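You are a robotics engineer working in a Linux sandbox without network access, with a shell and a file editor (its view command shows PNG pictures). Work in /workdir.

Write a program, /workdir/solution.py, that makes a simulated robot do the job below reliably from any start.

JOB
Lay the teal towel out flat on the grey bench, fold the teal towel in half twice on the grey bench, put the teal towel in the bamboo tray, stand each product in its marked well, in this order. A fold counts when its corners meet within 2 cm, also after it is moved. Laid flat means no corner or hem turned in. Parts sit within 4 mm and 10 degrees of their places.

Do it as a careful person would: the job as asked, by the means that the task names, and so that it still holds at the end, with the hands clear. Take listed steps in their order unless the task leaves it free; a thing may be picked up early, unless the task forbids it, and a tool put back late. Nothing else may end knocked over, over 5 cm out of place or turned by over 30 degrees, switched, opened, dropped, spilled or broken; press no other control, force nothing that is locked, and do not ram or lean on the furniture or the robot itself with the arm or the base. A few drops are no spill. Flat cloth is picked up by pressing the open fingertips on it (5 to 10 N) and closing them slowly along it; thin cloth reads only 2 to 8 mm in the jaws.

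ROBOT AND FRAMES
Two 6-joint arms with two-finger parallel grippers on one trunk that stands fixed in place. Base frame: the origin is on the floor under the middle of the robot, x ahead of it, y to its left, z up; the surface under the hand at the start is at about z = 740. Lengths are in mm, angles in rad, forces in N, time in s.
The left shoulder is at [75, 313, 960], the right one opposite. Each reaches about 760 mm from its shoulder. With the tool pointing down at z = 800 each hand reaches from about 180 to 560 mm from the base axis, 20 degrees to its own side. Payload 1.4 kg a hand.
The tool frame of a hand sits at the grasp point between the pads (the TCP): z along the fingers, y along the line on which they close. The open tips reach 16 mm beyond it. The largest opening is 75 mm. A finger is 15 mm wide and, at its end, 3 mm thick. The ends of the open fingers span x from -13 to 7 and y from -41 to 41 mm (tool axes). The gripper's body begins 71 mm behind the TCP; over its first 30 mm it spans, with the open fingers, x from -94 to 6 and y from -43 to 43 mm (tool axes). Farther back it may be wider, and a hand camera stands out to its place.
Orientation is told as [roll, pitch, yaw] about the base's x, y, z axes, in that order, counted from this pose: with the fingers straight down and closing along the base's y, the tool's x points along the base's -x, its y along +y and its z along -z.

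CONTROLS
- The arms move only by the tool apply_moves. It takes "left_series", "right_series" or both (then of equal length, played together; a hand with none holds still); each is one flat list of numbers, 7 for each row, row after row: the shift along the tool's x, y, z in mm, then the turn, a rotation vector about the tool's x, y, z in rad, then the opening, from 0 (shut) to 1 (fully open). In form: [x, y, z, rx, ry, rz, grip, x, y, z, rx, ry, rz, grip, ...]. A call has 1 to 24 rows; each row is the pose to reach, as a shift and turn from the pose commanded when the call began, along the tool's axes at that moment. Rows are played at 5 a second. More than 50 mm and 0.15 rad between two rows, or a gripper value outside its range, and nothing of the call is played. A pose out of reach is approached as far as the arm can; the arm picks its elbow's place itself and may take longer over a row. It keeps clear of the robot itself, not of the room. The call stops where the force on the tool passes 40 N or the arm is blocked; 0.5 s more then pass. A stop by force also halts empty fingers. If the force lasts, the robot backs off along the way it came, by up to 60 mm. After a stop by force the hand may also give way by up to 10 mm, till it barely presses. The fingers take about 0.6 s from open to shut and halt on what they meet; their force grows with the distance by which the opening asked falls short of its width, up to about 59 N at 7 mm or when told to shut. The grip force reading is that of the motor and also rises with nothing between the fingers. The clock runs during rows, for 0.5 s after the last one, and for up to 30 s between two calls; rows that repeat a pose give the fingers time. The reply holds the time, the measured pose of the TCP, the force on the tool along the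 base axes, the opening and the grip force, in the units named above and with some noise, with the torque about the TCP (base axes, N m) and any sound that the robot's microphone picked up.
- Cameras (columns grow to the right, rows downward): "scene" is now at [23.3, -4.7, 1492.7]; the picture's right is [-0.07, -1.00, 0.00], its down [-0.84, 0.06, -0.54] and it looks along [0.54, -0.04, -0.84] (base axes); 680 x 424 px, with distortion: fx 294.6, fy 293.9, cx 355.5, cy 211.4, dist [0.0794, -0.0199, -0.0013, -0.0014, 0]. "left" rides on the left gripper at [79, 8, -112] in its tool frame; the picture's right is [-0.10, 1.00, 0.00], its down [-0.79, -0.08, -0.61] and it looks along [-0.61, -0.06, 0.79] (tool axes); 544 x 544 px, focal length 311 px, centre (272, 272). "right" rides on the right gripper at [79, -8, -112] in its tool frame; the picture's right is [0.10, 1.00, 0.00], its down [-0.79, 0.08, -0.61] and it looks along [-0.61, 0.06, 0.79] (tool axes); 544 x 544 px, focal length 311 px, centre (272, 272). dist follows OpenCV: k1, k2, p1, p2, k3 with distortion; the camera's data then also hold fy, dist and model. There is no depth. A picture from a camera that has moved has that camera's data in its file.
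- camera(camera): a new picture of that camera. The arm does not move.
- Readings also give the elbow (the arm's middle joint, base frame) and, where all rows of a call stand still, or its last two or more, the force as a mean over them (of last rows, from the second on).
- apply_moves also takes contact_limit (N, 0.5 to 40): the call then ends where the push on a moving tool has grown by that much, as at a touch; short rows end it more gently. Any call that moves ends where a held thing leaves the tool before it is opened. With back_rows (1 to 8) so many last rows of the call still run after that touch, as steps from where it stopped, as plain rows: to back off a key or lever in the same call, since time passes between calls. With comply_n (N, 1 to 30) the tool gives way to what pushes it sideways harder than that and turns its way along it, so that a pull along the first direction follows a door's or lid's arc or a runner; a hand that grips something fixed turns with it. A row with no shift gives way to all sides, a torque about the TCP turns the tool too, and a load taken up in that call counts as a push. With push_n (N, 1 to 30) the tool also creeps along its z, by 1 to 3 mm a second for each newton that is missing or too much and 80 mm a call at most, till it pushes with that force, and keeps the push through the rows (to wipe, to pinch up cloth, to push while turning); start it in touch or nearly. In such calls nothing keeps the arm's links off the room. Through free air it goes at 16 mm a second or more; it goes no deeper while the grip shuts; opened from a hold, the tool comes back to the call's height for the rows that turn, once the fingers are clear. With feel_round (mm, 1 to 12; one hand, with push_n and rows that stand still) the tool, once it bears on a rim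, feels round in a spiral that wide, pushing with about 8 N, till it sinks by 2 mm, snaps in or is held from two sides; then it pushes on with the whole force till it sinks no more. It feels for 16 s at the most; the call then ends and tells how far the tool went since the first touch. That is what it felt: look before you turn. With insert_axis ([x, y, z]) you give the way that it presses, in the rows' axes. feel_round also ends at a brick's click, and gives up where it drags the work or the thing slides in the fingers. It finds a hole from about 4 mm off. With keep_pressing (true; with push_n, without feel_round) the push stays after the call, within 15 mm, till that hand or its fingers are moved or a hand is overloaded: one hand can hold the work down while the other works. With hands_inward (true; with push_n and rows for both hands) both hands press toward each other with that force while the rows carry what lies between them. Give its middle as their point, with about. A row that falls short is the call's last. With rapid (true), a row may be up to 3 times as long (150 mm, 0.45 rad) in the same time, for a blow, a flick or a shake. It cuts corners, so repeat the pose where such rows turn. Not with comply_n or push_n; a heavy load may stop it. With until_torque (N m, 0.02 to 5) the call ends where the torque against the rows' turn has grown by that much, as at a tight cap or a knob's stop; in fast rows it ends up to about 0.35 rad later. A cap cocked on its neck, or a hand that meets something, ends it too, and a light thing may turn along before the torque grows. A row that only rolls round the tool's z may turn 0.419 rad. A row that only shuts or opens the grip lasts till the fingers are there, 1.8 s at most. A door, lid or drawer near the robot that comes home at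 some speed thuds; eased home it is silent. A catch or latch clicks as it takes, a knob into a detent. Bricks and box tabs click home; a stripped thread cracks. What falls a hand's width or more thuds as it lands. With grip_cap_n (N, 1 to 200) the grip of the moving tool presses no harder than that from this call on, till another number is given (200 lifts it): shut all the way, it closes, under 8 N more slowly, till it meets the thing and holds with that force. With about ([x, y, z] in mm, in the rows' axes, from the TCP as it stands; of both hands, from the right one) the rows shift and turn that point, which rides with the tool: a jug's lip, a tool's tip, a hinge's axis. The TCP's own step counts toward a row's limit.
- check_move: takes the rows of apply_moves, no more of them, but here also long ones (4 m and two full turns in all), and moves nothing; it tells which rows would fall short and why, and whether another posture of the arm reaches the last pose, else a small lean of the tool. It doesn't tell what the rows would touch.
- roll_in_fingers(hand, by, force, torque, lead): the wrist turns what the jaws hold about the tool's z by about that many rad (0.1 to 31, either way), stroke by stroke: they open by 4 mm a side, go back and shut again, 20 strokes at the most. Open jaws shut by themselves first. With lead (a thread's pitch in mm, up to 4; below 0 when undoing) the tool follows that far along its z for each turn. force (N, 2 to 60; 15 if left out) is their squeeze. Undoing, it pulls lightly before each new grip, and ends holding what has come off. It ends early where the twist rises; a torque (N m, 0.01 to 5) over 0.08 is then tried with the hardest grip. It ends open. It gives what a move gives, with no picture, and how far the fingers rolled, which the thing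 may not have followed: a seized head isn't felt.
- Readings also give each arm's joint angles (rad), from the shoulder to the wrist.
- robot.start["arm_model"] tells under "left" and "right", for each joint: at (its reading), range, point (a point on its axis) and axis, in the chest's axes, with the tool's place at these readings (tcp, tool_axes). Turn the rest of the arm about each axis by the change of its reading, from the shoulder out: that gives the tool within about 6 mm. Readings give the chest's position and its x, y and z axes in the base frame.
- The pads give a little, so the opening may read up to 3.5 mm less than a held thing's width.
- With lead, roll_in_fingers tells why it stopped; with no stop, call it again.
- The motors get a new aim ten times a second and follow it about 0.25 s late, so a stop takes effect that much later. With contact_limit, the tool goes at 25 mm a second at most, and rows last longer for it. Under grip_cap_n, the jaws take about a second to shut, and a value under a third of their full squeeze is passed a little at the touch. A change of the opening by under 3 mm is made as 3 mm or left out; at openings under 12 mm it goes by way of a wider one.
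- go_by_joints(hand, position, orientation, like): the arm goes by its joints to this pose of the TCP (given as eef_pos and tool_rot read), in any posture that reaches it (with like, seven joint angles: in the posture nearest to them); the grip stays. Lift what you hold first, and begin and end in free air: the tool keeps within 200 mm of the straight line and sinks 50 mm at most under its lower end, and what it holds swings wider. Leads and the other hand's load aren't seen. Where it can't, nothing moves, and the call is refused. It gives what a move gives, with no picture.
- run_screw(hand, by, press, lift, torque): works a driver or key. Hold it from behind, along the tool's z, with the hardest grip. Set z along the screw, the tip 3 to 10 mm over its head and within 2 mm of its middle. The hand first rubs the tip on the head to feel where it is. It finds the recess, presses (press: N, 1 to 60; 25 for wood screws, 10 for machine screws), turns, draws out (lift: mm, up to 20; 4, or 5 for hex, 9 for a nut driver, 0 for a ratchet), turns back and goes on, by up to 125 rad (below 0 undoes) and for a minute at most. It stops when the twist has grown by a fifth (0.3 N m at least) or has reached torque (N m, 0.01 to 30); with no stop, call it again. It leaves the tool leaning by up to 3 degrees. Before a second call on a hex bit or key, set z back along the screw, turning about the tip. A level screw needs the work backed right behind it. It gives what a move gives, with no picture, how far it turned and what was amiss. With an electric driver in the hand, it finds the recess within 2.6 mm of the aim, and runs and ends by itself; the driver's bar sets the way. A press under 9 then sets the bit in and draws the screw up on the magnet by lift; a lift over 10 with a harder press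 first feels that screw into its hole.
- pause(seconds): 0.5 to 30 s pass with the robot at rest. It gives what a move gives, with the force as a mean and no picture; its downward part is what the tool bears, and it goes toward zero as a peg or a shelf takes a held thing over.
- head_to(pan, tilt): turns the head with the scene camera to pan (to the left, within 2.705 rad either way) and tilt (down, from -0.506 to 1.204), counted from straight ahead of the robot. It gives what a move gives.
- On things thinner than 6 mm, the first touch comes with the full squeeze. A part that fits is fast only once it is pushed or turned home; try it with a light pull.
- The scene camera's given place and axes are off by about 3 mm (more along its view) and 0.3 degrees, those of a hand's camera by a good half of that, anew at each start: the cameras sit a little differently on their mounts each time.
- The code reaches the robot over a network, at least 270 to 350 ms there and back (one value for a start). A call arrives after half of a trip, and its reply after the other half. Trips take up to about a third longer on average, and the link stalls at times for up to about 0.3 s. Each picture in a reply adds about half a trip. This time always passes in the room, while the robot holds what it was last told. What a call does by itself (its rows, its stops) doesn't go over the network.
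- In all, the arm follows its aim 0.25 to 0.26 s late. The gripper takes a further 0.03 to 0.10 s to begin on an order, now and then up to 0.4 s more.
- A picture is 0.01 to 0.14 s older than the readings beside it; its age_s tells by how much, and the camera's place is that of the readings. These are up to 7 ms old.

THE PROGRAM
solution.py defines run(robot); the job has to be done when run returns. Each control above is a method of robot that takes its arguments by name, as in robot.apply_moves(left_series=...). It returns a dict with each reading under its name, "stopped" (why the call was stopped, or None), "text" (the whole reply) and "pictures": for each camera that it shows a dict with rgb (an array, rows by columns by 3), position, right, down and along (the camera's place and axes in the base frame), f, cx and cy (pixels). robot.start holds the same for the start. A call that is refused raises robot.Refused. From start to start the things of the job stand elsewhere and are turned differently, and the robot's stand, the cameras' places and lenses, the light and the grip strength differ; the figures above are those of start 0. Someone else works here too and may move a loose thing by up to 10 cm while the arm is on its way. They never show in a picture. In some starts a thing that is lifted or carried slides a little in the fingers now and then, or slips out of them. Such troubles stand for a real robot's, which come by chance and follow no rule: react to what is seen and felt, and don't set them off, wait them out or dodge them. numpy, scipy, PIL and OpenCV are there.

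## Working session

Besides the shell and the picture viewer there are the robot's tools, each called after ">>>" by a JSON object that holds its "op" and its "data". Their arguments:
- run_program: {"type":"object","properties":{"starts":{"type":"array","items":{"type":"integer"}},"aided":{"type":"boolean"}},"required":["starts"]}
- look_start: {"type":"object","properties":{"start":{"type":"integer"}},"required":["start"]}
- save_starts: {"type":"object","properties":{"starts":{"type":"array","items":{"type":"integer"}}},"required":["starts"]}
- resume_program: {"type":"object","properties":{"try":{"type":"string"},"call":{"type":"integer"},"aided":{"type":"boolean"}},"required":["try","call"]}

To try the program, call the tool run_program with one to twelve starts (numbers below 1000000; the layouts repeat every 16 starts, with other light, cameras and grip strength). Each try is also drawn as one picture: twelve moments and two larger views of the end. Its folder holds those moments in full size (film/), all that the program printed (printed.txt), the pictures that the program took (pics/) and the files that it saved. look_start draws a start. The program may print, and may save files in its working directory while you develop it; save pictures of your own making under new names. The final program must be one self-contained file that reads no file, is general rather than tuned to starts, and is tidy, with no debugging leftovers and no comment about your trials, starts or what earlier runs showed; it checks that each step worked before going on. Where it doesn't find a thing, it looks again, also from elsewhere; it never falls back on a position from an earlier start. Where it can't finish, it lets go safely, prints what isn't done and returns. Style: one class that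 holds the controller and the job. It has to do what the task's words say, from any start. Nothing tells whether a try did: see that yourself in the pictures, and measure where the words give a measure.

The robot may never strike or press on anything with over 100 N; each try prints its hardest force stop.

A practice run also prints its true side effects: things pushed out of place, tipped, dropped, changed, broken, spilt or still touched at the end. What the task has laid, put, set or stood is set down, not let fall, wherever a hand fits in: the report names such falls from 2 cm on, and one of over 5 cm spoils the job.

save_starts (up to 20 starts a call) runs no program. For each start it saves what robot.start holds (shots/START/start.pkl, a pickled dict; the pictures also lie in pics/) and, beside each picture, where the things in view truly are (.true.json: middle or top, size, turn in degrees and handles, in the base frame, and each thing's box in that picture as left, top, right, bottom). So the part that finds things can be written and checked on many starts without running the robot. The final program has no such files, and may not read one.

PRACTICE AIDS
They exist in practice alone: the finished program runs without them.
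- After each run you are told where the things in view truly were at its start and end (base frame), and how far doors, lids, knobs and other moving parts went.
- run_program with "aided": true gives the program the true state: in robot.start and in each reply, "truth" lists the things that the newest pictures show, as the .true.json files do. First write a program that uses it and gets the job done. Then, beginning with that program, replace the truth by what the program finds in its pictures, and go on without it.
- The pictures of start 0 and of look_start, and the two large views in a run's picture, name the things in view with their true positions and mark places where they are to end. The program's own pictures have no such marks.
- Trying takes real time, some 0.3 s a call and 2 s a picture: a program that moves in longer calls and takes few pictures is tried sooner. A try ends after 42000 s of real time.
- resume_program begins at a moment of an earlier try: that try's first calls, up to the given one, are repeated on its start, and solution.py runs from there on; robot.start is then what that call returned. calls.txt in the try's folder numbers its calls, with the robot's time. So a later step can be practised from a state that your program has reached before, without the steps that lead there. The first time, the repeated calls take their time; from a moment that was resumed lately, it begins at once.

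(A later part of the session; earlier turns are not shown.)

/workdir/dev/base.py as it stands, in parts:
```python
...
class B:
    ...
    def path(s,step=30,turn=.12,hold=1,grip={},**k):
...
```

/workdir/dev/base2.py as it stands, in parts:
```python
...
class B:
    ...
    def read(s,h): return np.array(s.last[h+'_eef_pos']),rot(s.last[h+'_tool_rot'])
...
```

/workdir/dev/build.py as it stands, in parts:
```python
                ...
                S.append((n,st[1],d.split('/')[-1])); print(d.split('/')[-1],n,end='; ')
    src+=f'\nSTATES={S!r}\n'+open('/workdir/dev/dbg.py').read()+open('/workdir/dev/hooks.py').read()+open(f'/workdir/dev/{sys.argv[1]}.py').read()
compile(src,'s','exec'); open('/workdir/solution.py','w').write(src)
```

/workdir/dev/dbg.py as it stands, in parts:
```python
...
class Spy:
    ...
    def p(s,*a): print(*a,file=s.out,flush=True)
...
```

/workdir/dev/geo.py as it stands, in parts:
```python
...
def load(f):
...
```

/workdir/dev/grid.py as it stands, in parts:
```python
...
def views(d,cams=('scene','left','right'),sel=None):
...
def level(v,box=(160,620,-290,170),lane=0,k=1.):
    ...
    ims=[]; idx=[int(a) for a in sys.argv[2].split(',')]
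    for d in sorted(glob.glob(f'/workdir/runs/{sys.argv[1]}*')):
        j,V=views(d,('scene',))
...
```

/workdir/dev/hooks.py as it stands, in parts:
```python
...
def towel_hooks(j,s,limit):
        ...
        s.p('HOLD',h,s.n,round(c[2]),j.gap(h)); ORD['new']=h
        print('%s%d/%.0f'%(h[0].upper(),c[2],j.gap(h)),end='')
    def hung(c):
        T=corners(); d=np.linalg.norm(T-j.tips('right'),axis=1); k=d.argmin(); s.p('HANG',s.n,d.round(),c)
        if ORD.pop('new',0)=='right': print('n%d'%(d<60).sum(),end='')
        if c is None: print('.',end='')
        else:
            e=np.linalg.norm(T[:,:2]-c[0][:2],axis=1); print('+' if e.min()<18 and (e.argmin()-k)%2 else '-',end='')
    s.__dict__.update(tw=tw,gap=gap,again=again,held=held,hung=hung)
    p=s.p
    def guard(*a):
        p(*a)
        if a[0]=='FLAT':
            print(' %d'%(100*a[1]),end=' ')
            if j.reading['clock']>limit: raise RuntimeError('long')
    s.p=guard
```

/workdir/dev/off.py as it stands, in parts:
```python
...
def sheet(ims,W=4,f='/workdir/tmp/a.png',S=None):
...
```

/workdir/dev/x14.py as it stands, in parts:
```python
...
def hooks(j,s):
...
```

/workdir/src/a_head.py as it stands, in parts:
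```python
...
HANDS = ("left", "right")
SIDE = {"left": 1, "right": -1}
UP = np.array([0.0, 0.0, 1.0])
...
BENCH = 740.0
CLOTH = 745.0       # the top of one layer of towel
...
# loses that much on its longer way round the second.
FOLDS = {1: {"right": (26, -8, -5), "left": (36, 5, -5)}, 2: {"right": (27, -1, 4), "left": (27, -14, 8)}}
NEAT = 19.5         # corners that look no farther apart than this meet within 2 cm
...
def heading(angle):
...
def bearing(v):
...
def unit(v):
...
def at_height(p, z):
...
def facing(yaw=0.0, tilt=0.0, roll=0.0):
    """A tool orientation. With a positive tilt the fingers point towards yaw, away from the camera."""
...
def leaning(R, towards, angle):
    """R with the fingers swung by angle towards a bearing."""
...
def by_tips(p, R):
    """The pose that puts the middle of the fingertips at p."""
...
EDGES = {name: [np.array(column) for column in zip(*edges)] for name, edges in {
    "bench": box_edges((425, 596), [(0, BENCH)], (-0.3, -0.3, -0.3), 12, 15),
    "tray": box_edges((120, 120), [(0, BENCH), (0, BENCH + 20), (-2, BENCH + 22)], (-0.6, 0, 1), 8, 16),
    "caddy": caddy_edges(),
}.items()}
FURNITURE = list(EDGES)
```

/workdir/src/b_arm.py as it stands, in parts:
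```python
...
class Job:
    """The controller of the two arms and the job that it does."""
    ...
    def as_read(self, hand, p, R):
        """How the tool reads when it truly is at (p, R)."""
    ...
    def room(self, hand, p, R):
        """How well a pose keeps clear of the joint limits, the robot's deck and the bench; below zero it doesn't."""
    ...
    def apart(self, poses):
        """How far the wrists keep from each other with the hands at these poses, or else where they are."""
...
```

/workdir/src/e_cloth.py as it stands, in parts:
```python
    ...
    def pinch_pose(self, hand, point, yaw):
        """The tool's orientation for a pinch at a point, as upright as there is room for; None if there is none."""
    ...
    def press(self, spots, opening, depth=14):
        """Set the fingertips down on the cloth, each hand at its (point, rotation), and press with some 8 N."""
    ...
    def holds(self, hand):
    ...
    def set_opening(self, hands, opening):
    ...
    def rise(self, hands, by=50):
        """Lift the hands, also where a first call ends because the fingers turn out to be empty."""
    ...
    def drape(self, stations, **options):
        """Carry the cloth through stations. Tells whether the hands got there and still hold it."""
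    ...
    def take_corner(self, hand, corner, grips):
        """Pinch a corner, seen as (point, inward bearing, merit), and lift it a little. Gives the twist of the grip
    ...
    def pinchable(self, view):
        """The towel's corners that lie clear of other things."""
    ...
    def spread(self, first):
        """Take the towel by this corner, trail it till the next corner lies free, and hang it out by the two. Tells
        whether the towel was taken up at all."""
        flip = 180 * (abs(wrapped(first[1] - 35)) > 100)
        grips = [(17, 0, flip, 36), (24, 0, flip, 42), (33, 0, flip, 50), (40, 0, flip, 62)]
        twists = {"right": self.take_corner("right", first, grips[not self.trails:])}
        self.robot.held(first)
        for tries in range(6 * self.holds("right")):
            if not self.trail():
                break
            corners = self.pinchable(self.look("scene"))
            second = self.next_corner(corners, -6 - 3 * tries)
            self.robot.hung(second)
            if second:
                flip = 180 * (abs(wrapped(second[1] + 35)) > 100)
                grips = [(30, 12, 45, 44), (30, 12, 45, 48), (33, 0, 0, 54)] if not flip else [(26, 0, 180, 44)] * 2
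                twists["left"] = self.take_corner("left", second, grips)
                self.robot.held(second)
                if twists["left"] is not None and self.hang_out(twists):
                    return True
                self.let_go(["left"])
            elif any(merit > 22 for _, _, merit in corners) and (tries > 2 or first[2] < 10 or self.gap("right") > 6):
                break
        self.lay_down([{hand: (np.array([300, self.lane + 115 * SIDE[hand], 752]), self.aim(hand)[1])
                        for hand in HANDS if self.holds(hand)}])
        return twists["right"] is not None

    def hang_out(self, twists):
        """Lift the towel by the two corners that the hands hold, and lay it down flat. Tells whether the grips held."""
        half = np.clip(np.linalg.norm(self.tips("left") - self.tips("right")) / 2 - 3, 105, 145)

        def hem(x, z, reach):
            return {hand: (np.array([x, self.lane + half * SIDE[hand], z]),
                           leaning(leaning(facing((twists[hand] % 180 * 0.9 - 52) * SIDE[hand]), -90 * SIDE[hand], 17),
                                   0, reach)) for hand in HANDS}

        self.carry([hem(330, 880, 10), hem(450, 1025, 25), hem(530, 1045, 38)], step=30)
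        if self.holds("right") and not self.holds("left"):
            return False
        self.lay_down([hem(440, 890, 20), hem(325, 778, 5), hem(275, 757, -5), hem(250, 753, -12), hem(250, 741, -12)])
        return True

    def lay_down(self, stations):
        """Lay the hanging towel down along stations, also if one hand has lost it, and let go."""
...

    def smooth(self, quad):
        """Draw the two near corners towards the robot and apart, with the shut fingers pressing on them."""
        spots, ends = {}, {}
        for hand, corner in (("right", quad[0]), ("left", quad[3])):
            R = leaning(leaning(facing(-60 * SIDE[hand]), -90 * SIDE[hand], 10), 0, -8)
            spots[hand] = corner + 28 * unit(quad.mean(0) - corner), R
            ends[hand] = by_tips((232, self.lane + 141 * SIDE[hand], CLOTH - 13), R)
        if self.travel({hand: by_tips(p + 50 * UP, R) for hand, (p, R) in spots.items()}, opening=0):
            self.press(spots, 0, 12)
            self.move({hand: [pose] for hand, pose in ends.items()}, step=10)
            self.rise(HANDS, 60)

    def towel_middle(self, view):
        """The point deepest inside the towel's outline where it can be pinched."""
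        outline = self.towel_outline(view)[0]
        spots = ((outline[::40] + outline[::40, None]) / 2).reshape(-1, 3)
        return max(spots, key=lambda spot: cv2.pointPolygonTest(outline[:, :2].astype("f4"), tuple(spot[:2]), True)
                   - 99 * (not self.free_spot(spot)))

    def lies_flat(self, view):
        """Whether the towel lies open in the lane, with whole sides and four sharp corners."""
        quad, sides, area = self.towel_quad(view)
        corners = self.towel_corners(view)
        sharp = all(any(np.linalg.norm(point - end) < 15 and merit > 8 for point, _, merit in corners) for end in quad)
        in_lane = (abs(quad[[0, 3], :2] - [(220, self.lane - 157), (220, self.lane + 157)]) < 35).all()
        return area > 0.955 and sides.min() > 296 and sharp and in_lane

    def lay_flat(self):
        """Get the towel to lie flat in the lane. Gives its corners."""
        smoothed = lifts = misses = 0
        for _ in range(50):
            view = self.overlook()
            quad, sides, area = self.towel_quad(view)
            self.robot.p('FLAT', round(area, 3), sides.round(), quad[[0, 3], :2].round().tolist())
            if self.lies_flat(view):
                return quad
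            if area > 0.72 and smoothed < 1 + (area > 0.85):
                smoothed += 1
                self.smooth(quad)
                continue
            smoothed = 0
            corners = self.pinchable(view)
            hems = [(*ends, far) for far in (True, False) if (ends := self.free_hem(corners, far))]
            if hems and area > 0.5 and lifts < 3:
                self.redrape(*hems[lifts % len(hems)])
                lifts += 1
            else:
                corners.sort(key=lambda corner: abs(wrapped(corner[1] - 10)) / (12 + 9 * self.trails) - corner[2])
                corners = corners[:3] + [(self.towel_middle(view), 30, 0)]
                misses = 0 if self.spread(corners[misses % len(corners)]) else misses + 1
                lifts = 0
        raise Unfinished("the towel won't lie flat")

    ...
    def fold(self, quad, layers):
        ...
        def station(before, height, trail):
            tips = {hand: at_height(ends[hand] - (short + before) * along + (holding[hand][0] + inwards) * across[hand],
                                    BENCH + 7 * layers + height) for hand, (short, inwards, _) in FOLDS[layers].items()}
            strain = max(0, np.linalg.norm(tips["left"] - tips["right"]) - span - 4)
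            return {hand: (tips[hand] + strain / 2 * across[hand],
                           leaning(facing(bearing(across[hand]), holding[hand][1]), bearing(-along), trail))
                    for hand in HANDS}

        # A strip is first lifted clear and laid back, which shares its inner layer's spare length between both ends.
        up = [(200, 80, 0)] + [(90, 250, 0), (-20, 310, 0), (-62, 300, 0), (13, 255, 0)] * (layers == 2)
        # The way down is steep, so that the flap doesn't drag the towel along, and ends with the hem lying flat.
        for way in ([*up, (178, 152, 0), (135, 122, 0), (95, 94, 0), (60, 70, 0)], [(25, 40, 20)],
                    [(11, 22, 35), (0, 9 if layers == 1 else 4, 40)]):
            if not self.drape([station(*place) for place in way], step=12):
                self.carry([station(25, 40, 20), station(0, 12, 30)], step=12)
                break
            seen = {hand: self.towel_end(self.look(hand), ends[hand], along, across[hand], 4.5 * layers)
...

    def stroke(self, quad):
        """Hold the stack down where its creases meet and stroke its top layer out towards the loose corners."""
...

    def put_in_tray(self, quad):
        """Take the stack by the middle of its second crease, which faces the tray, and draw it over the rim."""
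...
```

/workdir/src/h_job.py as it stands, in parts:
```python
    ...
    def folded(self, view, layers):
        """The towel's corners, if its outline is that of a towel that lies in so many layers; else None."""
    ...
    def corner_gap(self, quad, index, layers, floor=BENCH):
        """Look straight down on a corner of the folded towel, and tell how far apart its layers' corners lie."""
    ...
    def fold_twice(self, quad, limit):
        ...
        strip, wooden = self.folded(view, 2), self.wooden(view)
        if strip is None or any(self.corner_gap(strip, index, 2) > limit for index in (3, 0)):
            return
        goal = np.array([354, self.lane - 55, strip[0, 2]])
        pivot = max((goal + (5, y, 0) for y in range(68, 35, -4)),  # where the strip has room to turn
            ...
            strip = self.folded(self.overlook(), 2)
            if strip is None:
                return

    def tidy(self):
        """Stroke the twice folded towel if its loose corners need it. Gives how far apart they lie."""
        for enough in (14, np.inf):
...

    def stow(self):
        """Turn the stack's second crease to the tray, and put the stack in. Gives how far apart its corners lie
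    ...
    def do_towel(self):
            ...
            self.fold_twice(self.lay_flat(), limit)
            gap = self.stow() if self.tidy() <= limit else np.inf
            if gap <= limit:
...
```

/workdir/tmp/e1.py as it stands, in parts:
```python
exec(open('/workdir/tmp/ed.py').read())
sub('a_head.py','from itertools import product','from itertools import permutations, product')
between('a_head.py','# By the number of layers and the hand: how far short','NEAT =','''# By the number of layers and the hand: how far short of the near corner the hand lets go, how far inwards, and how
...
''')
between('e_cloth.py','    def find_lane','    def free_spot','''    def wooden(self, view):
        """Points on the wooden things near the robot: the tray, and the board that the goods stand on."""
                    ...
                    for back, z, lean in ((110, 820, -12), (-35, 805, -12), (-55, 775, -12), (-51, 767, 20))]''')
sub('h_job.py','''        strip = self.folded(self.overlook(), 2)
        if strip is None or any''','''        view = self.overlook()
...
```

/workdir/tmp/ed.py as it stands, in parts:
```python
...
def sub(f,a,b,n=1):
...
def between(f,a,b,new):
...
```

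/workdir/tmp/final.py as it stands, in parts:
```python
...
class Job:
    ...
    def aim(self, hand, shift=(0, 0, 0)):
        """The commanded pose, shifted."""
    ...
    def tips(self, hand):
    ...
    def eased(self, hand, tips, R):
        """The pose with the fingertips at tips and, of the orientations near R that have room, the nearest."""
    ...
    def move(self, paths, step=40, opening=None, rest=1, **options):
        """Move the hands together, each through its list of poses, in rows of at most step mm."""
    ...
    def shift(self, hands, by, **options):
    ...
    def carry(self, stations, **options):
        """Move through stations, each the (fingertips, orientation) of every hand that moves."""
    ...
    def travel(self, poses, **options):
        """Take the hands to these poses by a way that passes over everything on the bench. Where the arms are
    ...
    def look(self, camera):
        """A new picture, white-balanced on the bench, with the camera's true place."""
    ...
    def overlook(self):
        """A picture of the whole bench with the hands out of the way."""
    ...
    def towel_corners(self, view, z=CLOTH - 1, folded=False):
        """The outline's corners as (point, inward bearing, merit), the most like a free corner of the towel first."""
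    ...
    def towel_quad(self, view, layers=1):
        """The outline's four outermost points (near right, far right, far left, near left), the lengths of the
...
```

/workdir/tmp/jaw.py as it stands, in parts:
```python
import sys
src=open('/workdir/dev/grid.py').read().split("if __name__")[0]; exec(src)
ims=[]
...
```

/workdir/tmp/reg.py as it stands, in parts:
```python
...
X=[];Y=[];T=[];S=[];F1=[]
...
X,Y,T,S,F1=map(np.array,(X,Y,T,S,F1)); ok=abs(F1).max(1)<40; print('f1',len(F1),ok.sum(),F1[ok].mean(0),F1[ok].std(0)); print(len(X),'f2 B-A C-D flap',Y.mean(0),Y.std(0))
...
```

```bash
cd /workdir; cat >> tmp/reg.py <<'E'
if '-v' in sys.argv:
  for i in np.argsort(X[:,3]-X[:,1]): print(X[i],'rot',(X[i,3]-X[i,1])/2,'->',Y[i].astype(int))
E
python3 tmp/reg.py 070 071 076 -v
```

```text
f1 36 34 [  6.38  -1.   -12.21   5.68] [3.17 6.3  5.5  6.95]
28 f2 B-A C-D flap [ 6.36  2.   15.36  2.89 -3.64 -2.52] [3.14 4.59 5.33 6.58 7.77 4.46]
[[ 0.87 -0.03 -0.03  0.39 -0.81  0.1 ]
 [-0.1   0.72  0.41 -0.03  0.5  -0.05]
 [-0.19 -0.    0.29 -0.49 -0.17  0.52]
 [-0.    0.04 -0.14  0.56  0.15  0.22]]
res [1.21 1.67 4.45 3.77 7.07 4.18]
stroke 24 [ 6.17  1.83 18.29 -0.42 -5.77  1.12] change [ 0.   -0.75 -3.38 -4.42  3.56  3.5 ] [0.87 1.05 5.6  4.4  3.21 3.01]
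tray 16 [ 6.81  1.88 12.56  0.81  0.25  0.41] change [-0.94  0.25  4.75  0.81  0.16  1.84] [3.38 1.2  4.04 3.66 5.29 2.49]
[  7  10 -15   2] rot -4.0 -> [ 7 10 12 -2 -1 -6]
[ 3 -2 -5 -8] rot -3.0 -> [ 3  3 16 -7  0 -3]
[ 4  3 -8 -2] rot -2.5 -> [ 4  2 19 -1 -1 -4]
[  7   3 -13  -2] rot -2.5 -> [ 8  7 21  7 -5  0]
[  9  11 -12   9] rot -1.0 -> [ 8  9 14  4  4 -3]
[-1 -6 -8 -8] rot -1.0 -> [  0  -3  16  -9  -4 -11]
[  7   1 -11   1] rot 0.0 -> [  3   3  31 -11   9  -6]
[ -3  -3 -12  -3] rot 0.0 -> [-3 -2 18 -4  4  5]
[  5   0 -16   0] rot 0.0 -> [ 6  1 18 -2 -8 -9]
[  8   0 -10   0] rot 0.0 -> [  7   1  18  -3 -25   4]
[ 12   9 -13  11] rot 1.0 -> [10 10 20 15 -7  0]
[  8   6 -11   8] rot 1.0 -> [ 7  9 20  2  0 -3]
[ 6  2 -9  7] rot 2.5 -> [ 5  4 16  3  0  0]
[  8  -1 -12   5] rot 3.0 -> [ 8 -2 13  1  0 -3]
[ 3  1 -8  7] rot 3.0 -> [ 4  4 13  4 -1 -5]
[  8  -2 -12   5] rot 3.5 -> [ 9 -1 15  2 -3 -6]
[  9   9 -15  17] rot 4.0 -> [ 9  8 14 17  9  0]
[  6   0 -10   8] rot 4.0 -> [ 8  1 12  1  0 -6]
[  2   6 -15  14] rot 4.0 -> [ 3  8 22  5  3 -2]
[ 5 -7 -8  2] rot 4.5 -> [  5  -1  12  -3 -13   8]
[  7  -7 -15   3] rot 5.0 -> [ 11  -6   9   9 -10  -2]
[  7  -3 -13   8] rot 5.5 -> [ 7  1  8  7 -3  1]
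[ 11  -3 -10  10] rot 6.5 -> [ 10  -1  19   5 -12   3]
[  6  -3 -17  12] rot 7.5 -> [  7   0   8   8 -17   2]
[  6   0 -14  15] rot 7.5 -> [  5   2  21   6 -13  -2]
[  4 -11 -17   6] rot 8.5 -> [ 8 -4  8  6 -9 -6]
[  7  -9 -19  11] rot 10.0 -> [ 9 -2  7 11  3 -9]
[  9 -11 -18  11] rot 11.0 -> [10 -5 10 10  0 -4]
```

```bash
cd /workdir; cp -r src src_bak_83; cat tmp/ed.py; python3 - <<'E'
exec(open('/workdir/tmp/ed.py').read())
import os; print(os.getcwd())
E
```

```text
import re
def sub(f,a,b,n=1):
    f='/workdir/src/'+f; s=open(f).read(); assert s.count(a)>=1,(f,a[:60]); assert n==0 or s.count(a)==n,(f,a[:60],s.count(a)); open(f,'w').write(s.replace(a,b))
def between(f,a,b,new):
    f='/workdir/src/'+f; s=open(f).read(); i=s.index(a); k=s.index(b,i) if b else len(s); open(f,'w').write(s[:i]+new+s[k:])
/workdir
```

```bash
cd /workdir; python3 - <<'E'
exec(open('/workdir/tmp/ed.py').read())
between('a_head.py','FOLDS = {','NEAT =','FOLDS = {1: {"right": (34, -13, -5), "left": (36, 11, -5)}, 2: {"right": (24, 2, 4), "left": (23, -17, 8)}}\n')
between('e_cloth.py',"        # A strip is first lifted clear","            if not self.drape([station",'''        # The way down is steep, so that the flap doesn't drag the towel along, and ends with the hem lying flat.
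        for way in ([(200, 80, 0), (178, 152, 0), (135, 122, 0), (95, 94, 0), (60, 70, 0)], [(25, 40, 20)],
                    [(11, 22, 35), (0, 9 if layers == 1 else 4, 40)]):
''')
sub('e_cloth.py','''                if twists["left"] is not None and self.hang_out(twists):''','''                span = np.clip(np.linalg.norm(self.tips("left") - self.tips("right")) - 6, 210, 290)
                if twists["left"] is not None and self.hang_out(twists, span):''')
sub('e_cloth.py','''        self.lay_down([{hand: (np.array([300, self.lane + 115 * SIDE[hand], 752]), self.aim(hand)[1])
                        for hand in HANDS if self.holds(hand)}])
        return twists["right"] is not None

    def hang_out(self, twists):''','''        self.give_up()
        return twists["right"] is not None

    def give_up(self):
        """Lay what the hands hold of the towel down in the lane."""
        self.lay_down([{hand: (np.array([300, self.lane + 115 * SIDE[hand], 752]), self.aim(hand)[1])
                        for hand in HANDS if self.holds(hand)}])

    def take_top(self, hand, corner, twist):
        """Pinch only the top layer at a corner of the folded towel. Tells whether the hand holds it."""
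        opening = 34
        for _ in range(4):
            self.take_corner(hand, corner, [(42, 0, twist, opening)])
            self.robot.top(hand, opening)
            if not self.holds(hand):
                opening += 6
            elif self.gap(hand) < 5.8:
                return True
            else:
                self.shift([hand], -36 * UP, step=12)
                self.set_opening([hand], opening + 6)
                self.rise([hand], 36)
                opening -= 7
        return False

    def unfold(self, quad, layers):
        """Open a towel that isn't folded well: take the two corners that lie uppermost, and hang it out by them."""
        ahead = bearing(quad[1] + quad[2] - quad[0] - quad[3])
        if layers == 2:
            held = self.take_top("right", (at_height(quad[0], BENCH + 10), ahead + 45, 0), 45)
        else:
            aside = at_height(quad[:2].mean(0), BENCH + 75), leaning(facing(ahead), 90, 20)
            held = (self.take_top("right", (at_height(quad[3], BENCH + 20), ahead - 45, 0), -45)
                    and self.drape([{"right": aside}], step=20))
        if not (held and self.take_top("left", (at_height(quad[3], BENCH + 5 + 2.5 * layers), ahead - 45, 0), 45)
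                and self.hang_out(dict.fromkeys(HANDS, 45), 245)):
            self.give_up()

    def hang_out(self, twists, span):''')
sub('e_cloth.py','''        half = np.clip(np.linalg.norm(self.tips("left") - self.tips("right")) / 2 - 3, 105, 145)

        def hem(x, z, reach):
            return {hand: (np.array([x, self.lane + half * SIDE[hand], z]),''','''        def hem(x, z, reach):
            return {hand: (np.array([x, self.lane + span / 2 * SIDE[hand], z]),''')
between('e_cloth.py','    def smooth(self, quad):','    def towel_middle','''    def smooth(self, quad):
        """Draw the two near corners towards the robot and apart, with the shut fingers pressing on them."""
        spots = {hand: (corner + 28 * unit(quad.mean(0) - corner), SMOOTHING[hand])
                 for hand, corner in (("right", quad[0]), ("left", quad[3]))}
        if self.travel({hand: by_tips(p + 50 * UP, R) for hand, (p, R) in spots.items()}, opening=0):
            self.press(spots, 0, 12)
            self.move({hand: [by_tips((232, self.lane + 141 * SIDE[hand], CLOTH - 13), SMOOTHING[hand])]
                       for hand in HANDS}, step=10)
            self.rise(HANDS, 60)

    def stroke(self, hand, way, R, pin):
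        """Stroke the cloth along a way with one hand, while the other holds it down at a (point, rotation)."""
        other = HANDS[hand == "left"]
        poses = self.station({other: (pin[0] + 40 * UP, pin[1]), hand: (way[0] + 30 * UP, R)})
        if self.travel(poses, opening=24):
            self.press({other: (pin[0], self.eased(other, *pin)[1])}, 24, 22)
            self.carry([{hand: (p, R)} for p in way], step=8)
            self.rise(HANDS, 50)

    def stroke_corner(self, quad, index):
        """Stroke the near or the far hem out towards one of its corners, and over it."""
        hand, other = HANDS[index < 2], HANDS[index >= 2]
        corner, end = quad[index], quad[3 - index]
        along, inward = unit(end - corner), unit(quad[index ^ 1] - corner)
        way = [np.maximum(at_height(corner + back * along + 10 * inward, CLOTH + z), (232, -np.inf, 0))
               for back, z in ((68, 12), (60, -7), (-8, -7), (-14, 15))]
        self.stroke(hand, way, SMOOTHING[hand], (end + 35 * along + 25 * inward, SMOOTHING[other]))

''')
between('e_cloth.py','    def lies_flat(self, view):','            corners = self.pinchable(view)\n            hems','''    def flatness(self, view):
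        """Whether the towel lies open in the lane, with whole sides and sharp corners, and its worst corner."""
        quad, sides, area = self.towel_quad(view)
        corners = self.towel_corners(view)
        marks = np.minimum([max((merit - 8 for point, _, merit in corners if np.linalg.norm(point - end) < 15),
                                default=-20) for end in quad], sides[[3, 1, 1, 3]] - 296)
        in_lane = (abs(quad[[0, 3], :2] - [(220, self.lane - 157), (220, self.lane + 157)]) < 35).all()
        return area > 0.955 and sides.min() > 296 and marks.min() > 0 and in_lane, marks.argmin()

    def lay_flat(self):
        """Get the towel to lie flat in the lane. Gives its corners."""
        touches = lifts = misses = 0
        for _ in range(50):
            view = self.overlook()
            quad, sides, area = self.towel_quad(view)
            self.robot.p('FLAT', round(area, 3), sides.round(), quad[[0, 3], :2].round().tolist())
            flat, worst = self.flatness(view)
            if flat:
                return quad
            touches += 1
            if area > 0.72 and touches == 1 or area > 0.96 and touches == 3:
                self.smooth(quad)
                continue
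            if area > 0.94 and touches == 2:
                self.robot.p('BRUSH', worst)
                self.stroke_corner(quad, worst)
                continue
            touches = 0
''')
between('e_cloth.py','    def stroke(self, quad):','    def put_in_tray','''    def stroke_stack(self, quad):
        """Hold the stack down where its creases meet and stroke its top layer out towards the loose corners."""
        out, side = unit(quad[3] - quad[2]), unit(quad[3] - quad[0])
        middle = at_height(quad.mean(0), BENCH + 20)
        way = [at_height(middle + ahead * out + aside * side, BENCH + z)
               for ahead, aside, z in ((0, 36, 30), (5, 38, 13), (76, 56, 13), (100, 62, 30))]
        self.stroke("left", way, leaning(facing(-30), bearing(-2 * out - side), 25),
                    (middle - 44 * (out + side), leaning(facing(45), bearing(out + side), 20)))

''')
sub('a_head.py','FURNITURE = list(EDGES)\n','FURNITURE = list(EDGES)\nSMOOTHING = {hand: leaning(leaning(facing(-60 * side), -90 * side, 10), 0, -8) for hand, side in SIDE.items()}\n')
sub('h_job.py','''        if strip is None or any(self.corner_gap(strip, index, 2) > limit for index in (3, 0)):
            return
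''','''        if strip is None:
            return
        if self.corner_gap(strip, 3, 2) > limit + 10 or self.corner_gap(strip, 0, 2) > limit + 2:
            return self.unfold(strip, 2)
''')
between('h_job.py','    def tidy(self):','    def stow(self):','''    def tidy(self, limit):
        """Stroke the twice folded towel if its loose corners need it, and open it again if they don't meet then.
        Tells whether they do."""
        for enough in (15, np.inf):
            stack = self.folded(self.overlook(), 4)
            if stack is None:
                return False
            gap = self.corner_gap(stack, 3, 4)
            if not enough < gap < 45:
                break
            self.stroke_stack(stack)
        if gap > limit:
            self.unfold(stack, 4)
        return gap <= limit

''')
sub('h_job.py','self.tidy() <= limit','self.tidy(limit)')
s=open('dev/final.py').read().replace('|hung)','|hung|top)'); open('dev/final.py','w').write(s)
s=open('dev/hooks.py').read().replace("    s.__dict__.update(tw=tw,","""    def top(h,o): print('%s%d:%.0f'%(h[0],o,j.gap(h)),end=' ')
    s.__dict__.update(top=top,tw=tw,""").replace("        if a[0]=='FLAT':","        if a[0]=='BRUSH': print('b%d'%a[1],end='')\n        if a[0]=='FLAT':"); open('dev/hooks.py','w').write(s)
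E
cat > dev/x29.py <<'E'
def main(j,s):
    towel_hooks(j,s,j.reading['clock']+170)
    tt=j.take_top
    def take_top(*a):
        r=tt(*a); j.look('scene'); return r
    j.take_top=take_top
    j.unfold(j.folded(j.overlook(),4),4)
    j.lay_flat(); print('FLAT',j.reading['clock'])
E
grep MARK runs/082_start197/out.txt | head -8;  grep MARK runs/082_start188/out.txt | head -8; python3 dev/build.py x29 082_start197 $(grep -o 'again[0-9]*' runs/082_start197/out.txt | head -1)
```

```text
==== MARK cal 11 22.4 32
==== MARK tw62 62 154.5 385
==== MARK tw73 73 183.0 422
==== MARK tw96 96 238.0 607
==== MARK tw97 97 238.0 608
==== MARK tw106 106 264.8 658
==== MARK again108 108 270.2 662
==== MARK stowed 232 622.8 1536
==== MARK cal 11 21.6 32
==== MARK tw64 64 157.8 420
==== MARK tw75 75 185.4 461
==== MARK tw98 98 239.3 643
==== MARK tw99 99 239.3 644
==== MARK tw108 108 266.1 692
==== MARK again110 110 271.2 695
==== MARK tw222 222 564.1 1485
082_start197 107; 
```

```bash
cd /workdir; cat > tmp/kin.py <<'E'
exec(open('/workdir/dev/off.py').read())
def job(run,mark):
    st=pickle.load(open(f'/workdir/runs/{run}/states.pkl','rb')); k=[m for m in st if m.startswith(mark)][0]
    j=Job.__new__(Job); j.__dict__.update(pickle.loads(st[k][1])); return j
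if __name__=='__main__':
  for run in ('082_start197','082_start189','082_start186'):
    j=job(run,'again'); lane=j.lane; print(lane)
    q=np.array([[265,lane-133,752],[420,lane-133,752],[420,lane+22,752],[265,lane+22,752.]])
    P=at_height(q[3],760)+42*heading(-45)
    R=j.pinch_pose('right',P,0); print('right',R is not None and R[:,2])
    pose=j.station({'right':(at_height(q[:2].mean(0),815),leaning(facing(0),90,20))})['right']; j.sent['right']=j.as_read('right',*pose)
    for t in (-10,0,10,20,30):
        ps=[by_tips(P+l*UP,facing(0,t)) for l in(-10,70)]; print(t,[(round(j.room('left',*p)),round(j.apart({'left':p}))) for p in ps])
    for x in (220,535):
      for h,o in (HANDS,HANDS[::-1]):
        ps=j.station({o:(np.array([max(x,245),lane+122*SIDE[o],745]),SMOOTHING[o]),h:(np.array([max(x-10,232),lane+90*SIDE[h],738]),SMOOTHING[h])}); print(x,h,[round(j.room(k,*p)) for k,p in ps.items()],round(j.apart(ps)),j.eased(h,np.array([max(x-10,232),lane+170*SIDE[h],738]),SMOOTHING[h])[1][:,2],ps[h][1][:,2])
E
python3 tmp/kin.py
```

```text
-60.0
right [ 0.  0. -1.]
-10 [(15, 17), (10, 47)]
0 [(14, 26), (19, 48)]
10 [(3, 19), (28, 50)]
20 [(-6, 29), (18, 62)]
30 [(-13, 49), (6, 77)]
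220 left [21, 13] 57 [-0.14 -0.17 -0.98] [-0.13 -0.26 -0.96]
220 right [21, 13] 57 [-0.14  0.17 -0.98] [-0.13  0.26 -0.96]
535 left [6, 4] 57 [-0.01 -0.23 -0.97] [ 0.09 -0.31 -0.95]
535 right [4, 8] 54 [-0.02  0.19 -0.98] [-0.02  0.21 -0.98]
66.84013980575673
right [ 0.  0. -1.]
-10 [(26, 36), (32, 38)]
0 [(14, 40), (38, 46)]
10 [(3, 40), (29, 65)]
20 [(-6, 43), (18, 74)]
30 [(-13, 58), (6, 82)]
220 left [21, 13] 55 [-0.14 -0.17 -0.98] [-0.13 -0.26 -0.96]
220 right [20, 14] 38 [-0.14  0.17 -0.98] [-0.14  0.17 -0.98]
535 left [4, 9] 59 [-0.02 -0.19 -0.98] [-0.02 -0.21 -0.98]
535 right [8, 4] 66 [ 0.01  0.24 -0.97] [ 0.1   0.32 -0.94]
-60.0
right [ 0.  0. -1.]
-10 [(17, 19), (12, 47)]
0 [(14, 24), (22, 50)]
10 [(3, 24), (29, 53)]
20 [(-6, 38), (18, 68)]
30 [(-13, 51), (6, 83)]
220 left [20, 14] 37 [-0.14 -0.17 -0.98] [-0.14 -0.17 -0.98]
220 right [21, 13] 58 [-0.14  0.17 -0.98] [-0.13  0.26 -0.96]
535 left [6, 4] 49 [-0.03 -0.22 -0.98] [ 0.07 -0.29 -0.95]
535 right [5, 7] 49 [-0.02  0.19 -0.98] [-0.02  0.21 -0.98]
```

```bash
cd /workdir; sed -i 's/leaning(facing(ahead), 90, 20)/leaning(facing(ahead), 90, 28)/' src/e_cloth.py; python3 dev/build.py x29 082_start197 again108
```

```text
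082_start197 107; 
```

>>> {"op": "resume_program", "data": {"try": "082_start197", "call": 107, "aided": true}}

```text
start 197: the program ran to its end; ended at 455 s after 72 calls; force stops 0; side effects: none; picture: runs/083_start197/film.png
truly, at the start (base frame, mm): teal towel middle [404.0, 1.0, 758.0], its own corners [[280.0, -23.0, 743.0], [403.0, -98.0, 743.0], [526.0, -28.0, 743.0], [370.0, 110.0, 743.0]], 35% lying open; grey bench top [600.0, -55.0, 740.0], turned -90.0 degrees; facial tray top [400.0, -438.0, 745.0], turned -100.0 degrees; facial caddy middle [677.0, 196.0, 750.0], turned 147.0 degrees; small cleanser bottle middle [485.0, 214.0, 792.0], turned -98.0 degrees; small toner bottle middle [476.0, 147.0, 788.0], turned -98.0 degrees; small serum bottle middle [495.0, 282.0, 781.0], turned -98.0 degrees; small mask jar middle [408.0, 157.0, 769.0], turned -98.0 degrees; small cream jar middle [427.0, 291.0, 768.0], turned -98.0 degrees; small eye gel vial middle [418.0, 224.0, 776.0], turned -98.0 degrees; goods board middle [452.0, 219.0, 744.0], turned -98.0 degrees
truly, at the end (base frame, mm): teal towel middle [388.0, -62.0, 743.0], its own corners [[543.0, -221.0, 747.0], [543.0, 93.0, 743.0], [228.0, 96.0, 746.0], [228.0, -219.0, 746.0]], 100% lying open; grey bench top [600.0, -55.0, 740.0], turned -90.0 degrees; facial tray top [400.0, -438.0, 745.0], turned -100.0 degrees; facial caddy middle [677.0, 196.0, 750.0], turned 147.0 degrees; small cleanser bottle middle [485.0, 215.0, 792.0], turned -98.0 degrees; small toner bottle middle [475.0, 148.0, 788.0], turned -98.0 degrees; small serum bottle middle [494.0, 283.0, 781.0], turned -98.0 degrees; small mask jar middle [408.0, 158.0, 769.0], turned -98.0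 degrees; small cream jar middle [427.0, 292.0, 768.0], turned -98.0 degrees; small eye gel vial middle [417.0, 225.0, 776.0], turned -98.0 degrees; bamboo tray middle [400.0, -438.0, 751.0], turned -100.0 degrees; goods board middle [451.0, 220.0, 744.0], turned -98.0 degrees
r34:7 r27:0 r33:4 l34:0 l40:5  89  92  96  100 EXC RuntimeError('long')
```

```bash
cd /workdir; grep -E "cam |FLAT|>>|pinch/take_corner" runs/083_start197/out.txt | sed 's/, /,/g; s/  */ /g' | cut -c1-190; cat > tmp/sv.py <<'E'
import sys
exec(open('/workdir/dev/grid.py').read().split("if __name__")[0])
ims=[]
for d in sorted(glob.glob(f'/workdir/runs/{sys.argv[1]}*')):
    lo,hi=map(int,sys.argv[2:4]) if len(sys.argv)>3 else (0,9999)
    j,V=views(d,('scene',),lambda i,w:lo<=i<=hi); lane=pickle.loads(list(pickle.load(open(d+'/states.pkl','rb')).values())[-1][1])['lane'] if os.path.getsize(d+'/states.pkl')>100 else -60
    for v in V:
        im,_=level(v,(160,620,-230,230),lane); cv2.putText(im,f"#{v['n']} {v['where'][-1]}",(4,22),0,.8,(0,0,255),2); ims.append(im)
sheet(ims,5,S=280)
E
python3 tmp/sv.py 083
```

```text
109 cam scene look/overlook/_run_code [[277,-59,746],[270,-57,753],[246,-78,746],[259,-81,757]] 775.0 0.29
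111 cam right look/take_corner/take_top [[277,-59,746],[270,-57,753],[246,-78,746],[259,-81,757]] 775.0 0.29
112 281.7 press/pinch/take_corner r tips [275.2 -93.5 777.4] err [-0.3 0.9 3.4] [ 0.3 -0.2 -0.4] F [1.1,0.7,0.4] gap 34.4
113 283.6 press/pinch/take_corner r tips [276. -95.1 754.3] err [0.4 0.3 8.3] [ 0.2 -0. -0.4] F [-4.2,-2.2,6.6] gap 34.4
114 287.9 pinch/take_corner/take_top r tips [274.5 -95.7 753.6] err [-1. -0.2 8.2] [0.1 0.4 0.1] F [-0.7,-1.8,4.2] gap 7.7
120 cam right look/take_corner/take_top [[277,-58,745],[269,-54,752],[245,-73,746],[264,-70,758]] 775.0 0.28
121 297.3 press/pinch/take_corner r tips [275.8 -93.4 776.9] err [ 1.6 -1.2 2.9] [ 0.2 -0. -0.4] F [-1.5,-1.8,0.4] gap 27.4
122 299.2 press/pinch/take_corner r tips [275. -91.6 754.8] err [ 2.2 -0.6 8.8] [ 0.4 -0.3 -0.1] F [0.9,-0.8,4.6] gap 27.4
123 309.4 pinch/take_corner/take_top r tips [273.3 -90.6 753.1] err [0.6 0.4 7.7] [ 0.3 0. -0.1] F [1.0,-1.0,4.1] gap 0.0
 >> ['stopped in row 3 (right hand): the held thing left the tool; the commanded pose is now the measured one']
127 cam right look/take_corner/take_top [[279,-56,745],[270,-53,752],[245,-73,746],[260,-68,762]] 774.0 0.28
128 315.8 press/pinch/take_corner r tips [274.8 -89.2 779.3] err [-0.3 1. 5.3] [ 0.2 0.1 -0.5] F [0.5,0.5,0.7] gap 32.5
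129 317.8 press/pinch/take_corner r tips [276.1 -89.2 754.8] err [0.7 2.1 8.8] [ 0.4 0. -0.3] F [-0.1,-0.2,4.7] gap 32.5
130 327.6 pinch/take_corner/take_top r tips [274.5 -90. 753.9] err [-0.8 1.3 8.5] [ 0.3 0.3 -0.2] F [-0.7,-0.5,5.2] gap 4.2
132 cam scene look/take_top/unfold [[280,-56,746],[270,-53,753],[246,-69,745],[284,-79,771]] 816.0 0.27
135 cam left look/take_corner/take_top [[289,-55,746],[280,-52,756],[253,-67,745],[372,-187,808]] 844.0 0.25
136 339.9 press/pinch/take_corner l tips [285.2 -96.6 767.7] err [ 3. -2.5 -1.3] [ 0.1 -0.3 0.2] F [3.2,-6.5,0.2] gap 34.2
137 341.7 press/pinch/take_corner l tips [284.1 -96. 751.2] err [ 4.9 -4.3 10.2] [-0.4 -0.7 0.2] F [0.8,-1.9,6.4] gap 34.2
138 345.8 pinch/take_corner/take_top l tips [283.1 -98. 751.4] err [ 4. -6.1 11. ] [-1. -0.2 0. ] F [-1.2,1.1,4.5] gap 0.0
141 cam left look/take_corner/take_top [[290,-54,744],[281,-50,754],[254,-64,745],[375,-189,805]] 842.0 0.26
142 350.8 press/pinch/take_corner l tips [282.5 -94. 769.7] err [ 0.8 -1.5 0.7] [-0.1 -0.3 0.2] F [0.8,-0.1,0.6] gap 39.8
143 352.7 press/pinch/take_corner l tips [282.6 -94. 751.3] err [ 1.7 -3. 10.3] [-0.4 -0.4 0.1] F [-3.8,2.7,5.7] gap 39.8
144 366.2 pinch/take_corner/take_top l tips [282.6 -97.9 752. ] err [ 1.8 -6.6 11.6] [-1.2 -0. -0.1] F [-1.7,1.2,5.2] gap 4.6
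146 cam scene look/take_top/unfold [[295,-49,746],[284,-47,757],[265,-86,759],[375,-189,805]] 842.0 0.23
152 cam scene look/overlook/lay_flat [[541,-225,746],[506,84,743],[233,89,748],[227,-207,744]] 763.0 0.91
FLAT 0.895 [311. 305. 271. 293.] [[231.0,-205.0],[235.0,88.0]]
159 cam scene look/overlook/lay_flat [[539,-225,746],[506,84,743],[224,92,746],[221,-210,745]] 763.0 0.94
FLAT 0.921 [315. 305. 279. 299.] [[226.0,-208.0],[226.0,91.0]]
161 cam right look/take_edge/redrape [[539,-225,746],[506,84,743],[224,92,746],[221,-210,745]] 763.0 0.94
162 cam left look/take_edge/redrape [[539,-225,746],[506,84,743],[224,92,746],[221,-210,745]] 763.0 0.94
172 cam scene look/overlook/lay_flat [[563,-213,745],[561,93,743],[247,95,747],[269,-221,746]] 757.0 0.97
FLAT 0.966 [291. 300. 309. 313.] [[273.0,-218.0],[250.0,93.0]]
179 cam scene look/overlook/lay_flat [[543,-221,747],[543,93,743],[228,96,746],[228,-219,746]] 747.0 1.0
FLAT 1.005 [312. 308. 311. 310.] [[232.0,-216.0],[231.0,95.0]]
 j.lay_flat(); print('FLAT',j.reading['clock'])
 self.robot.p('FLAT',round(area,3),sides.round(),quad[[0,3],:2].round().tolist())
```

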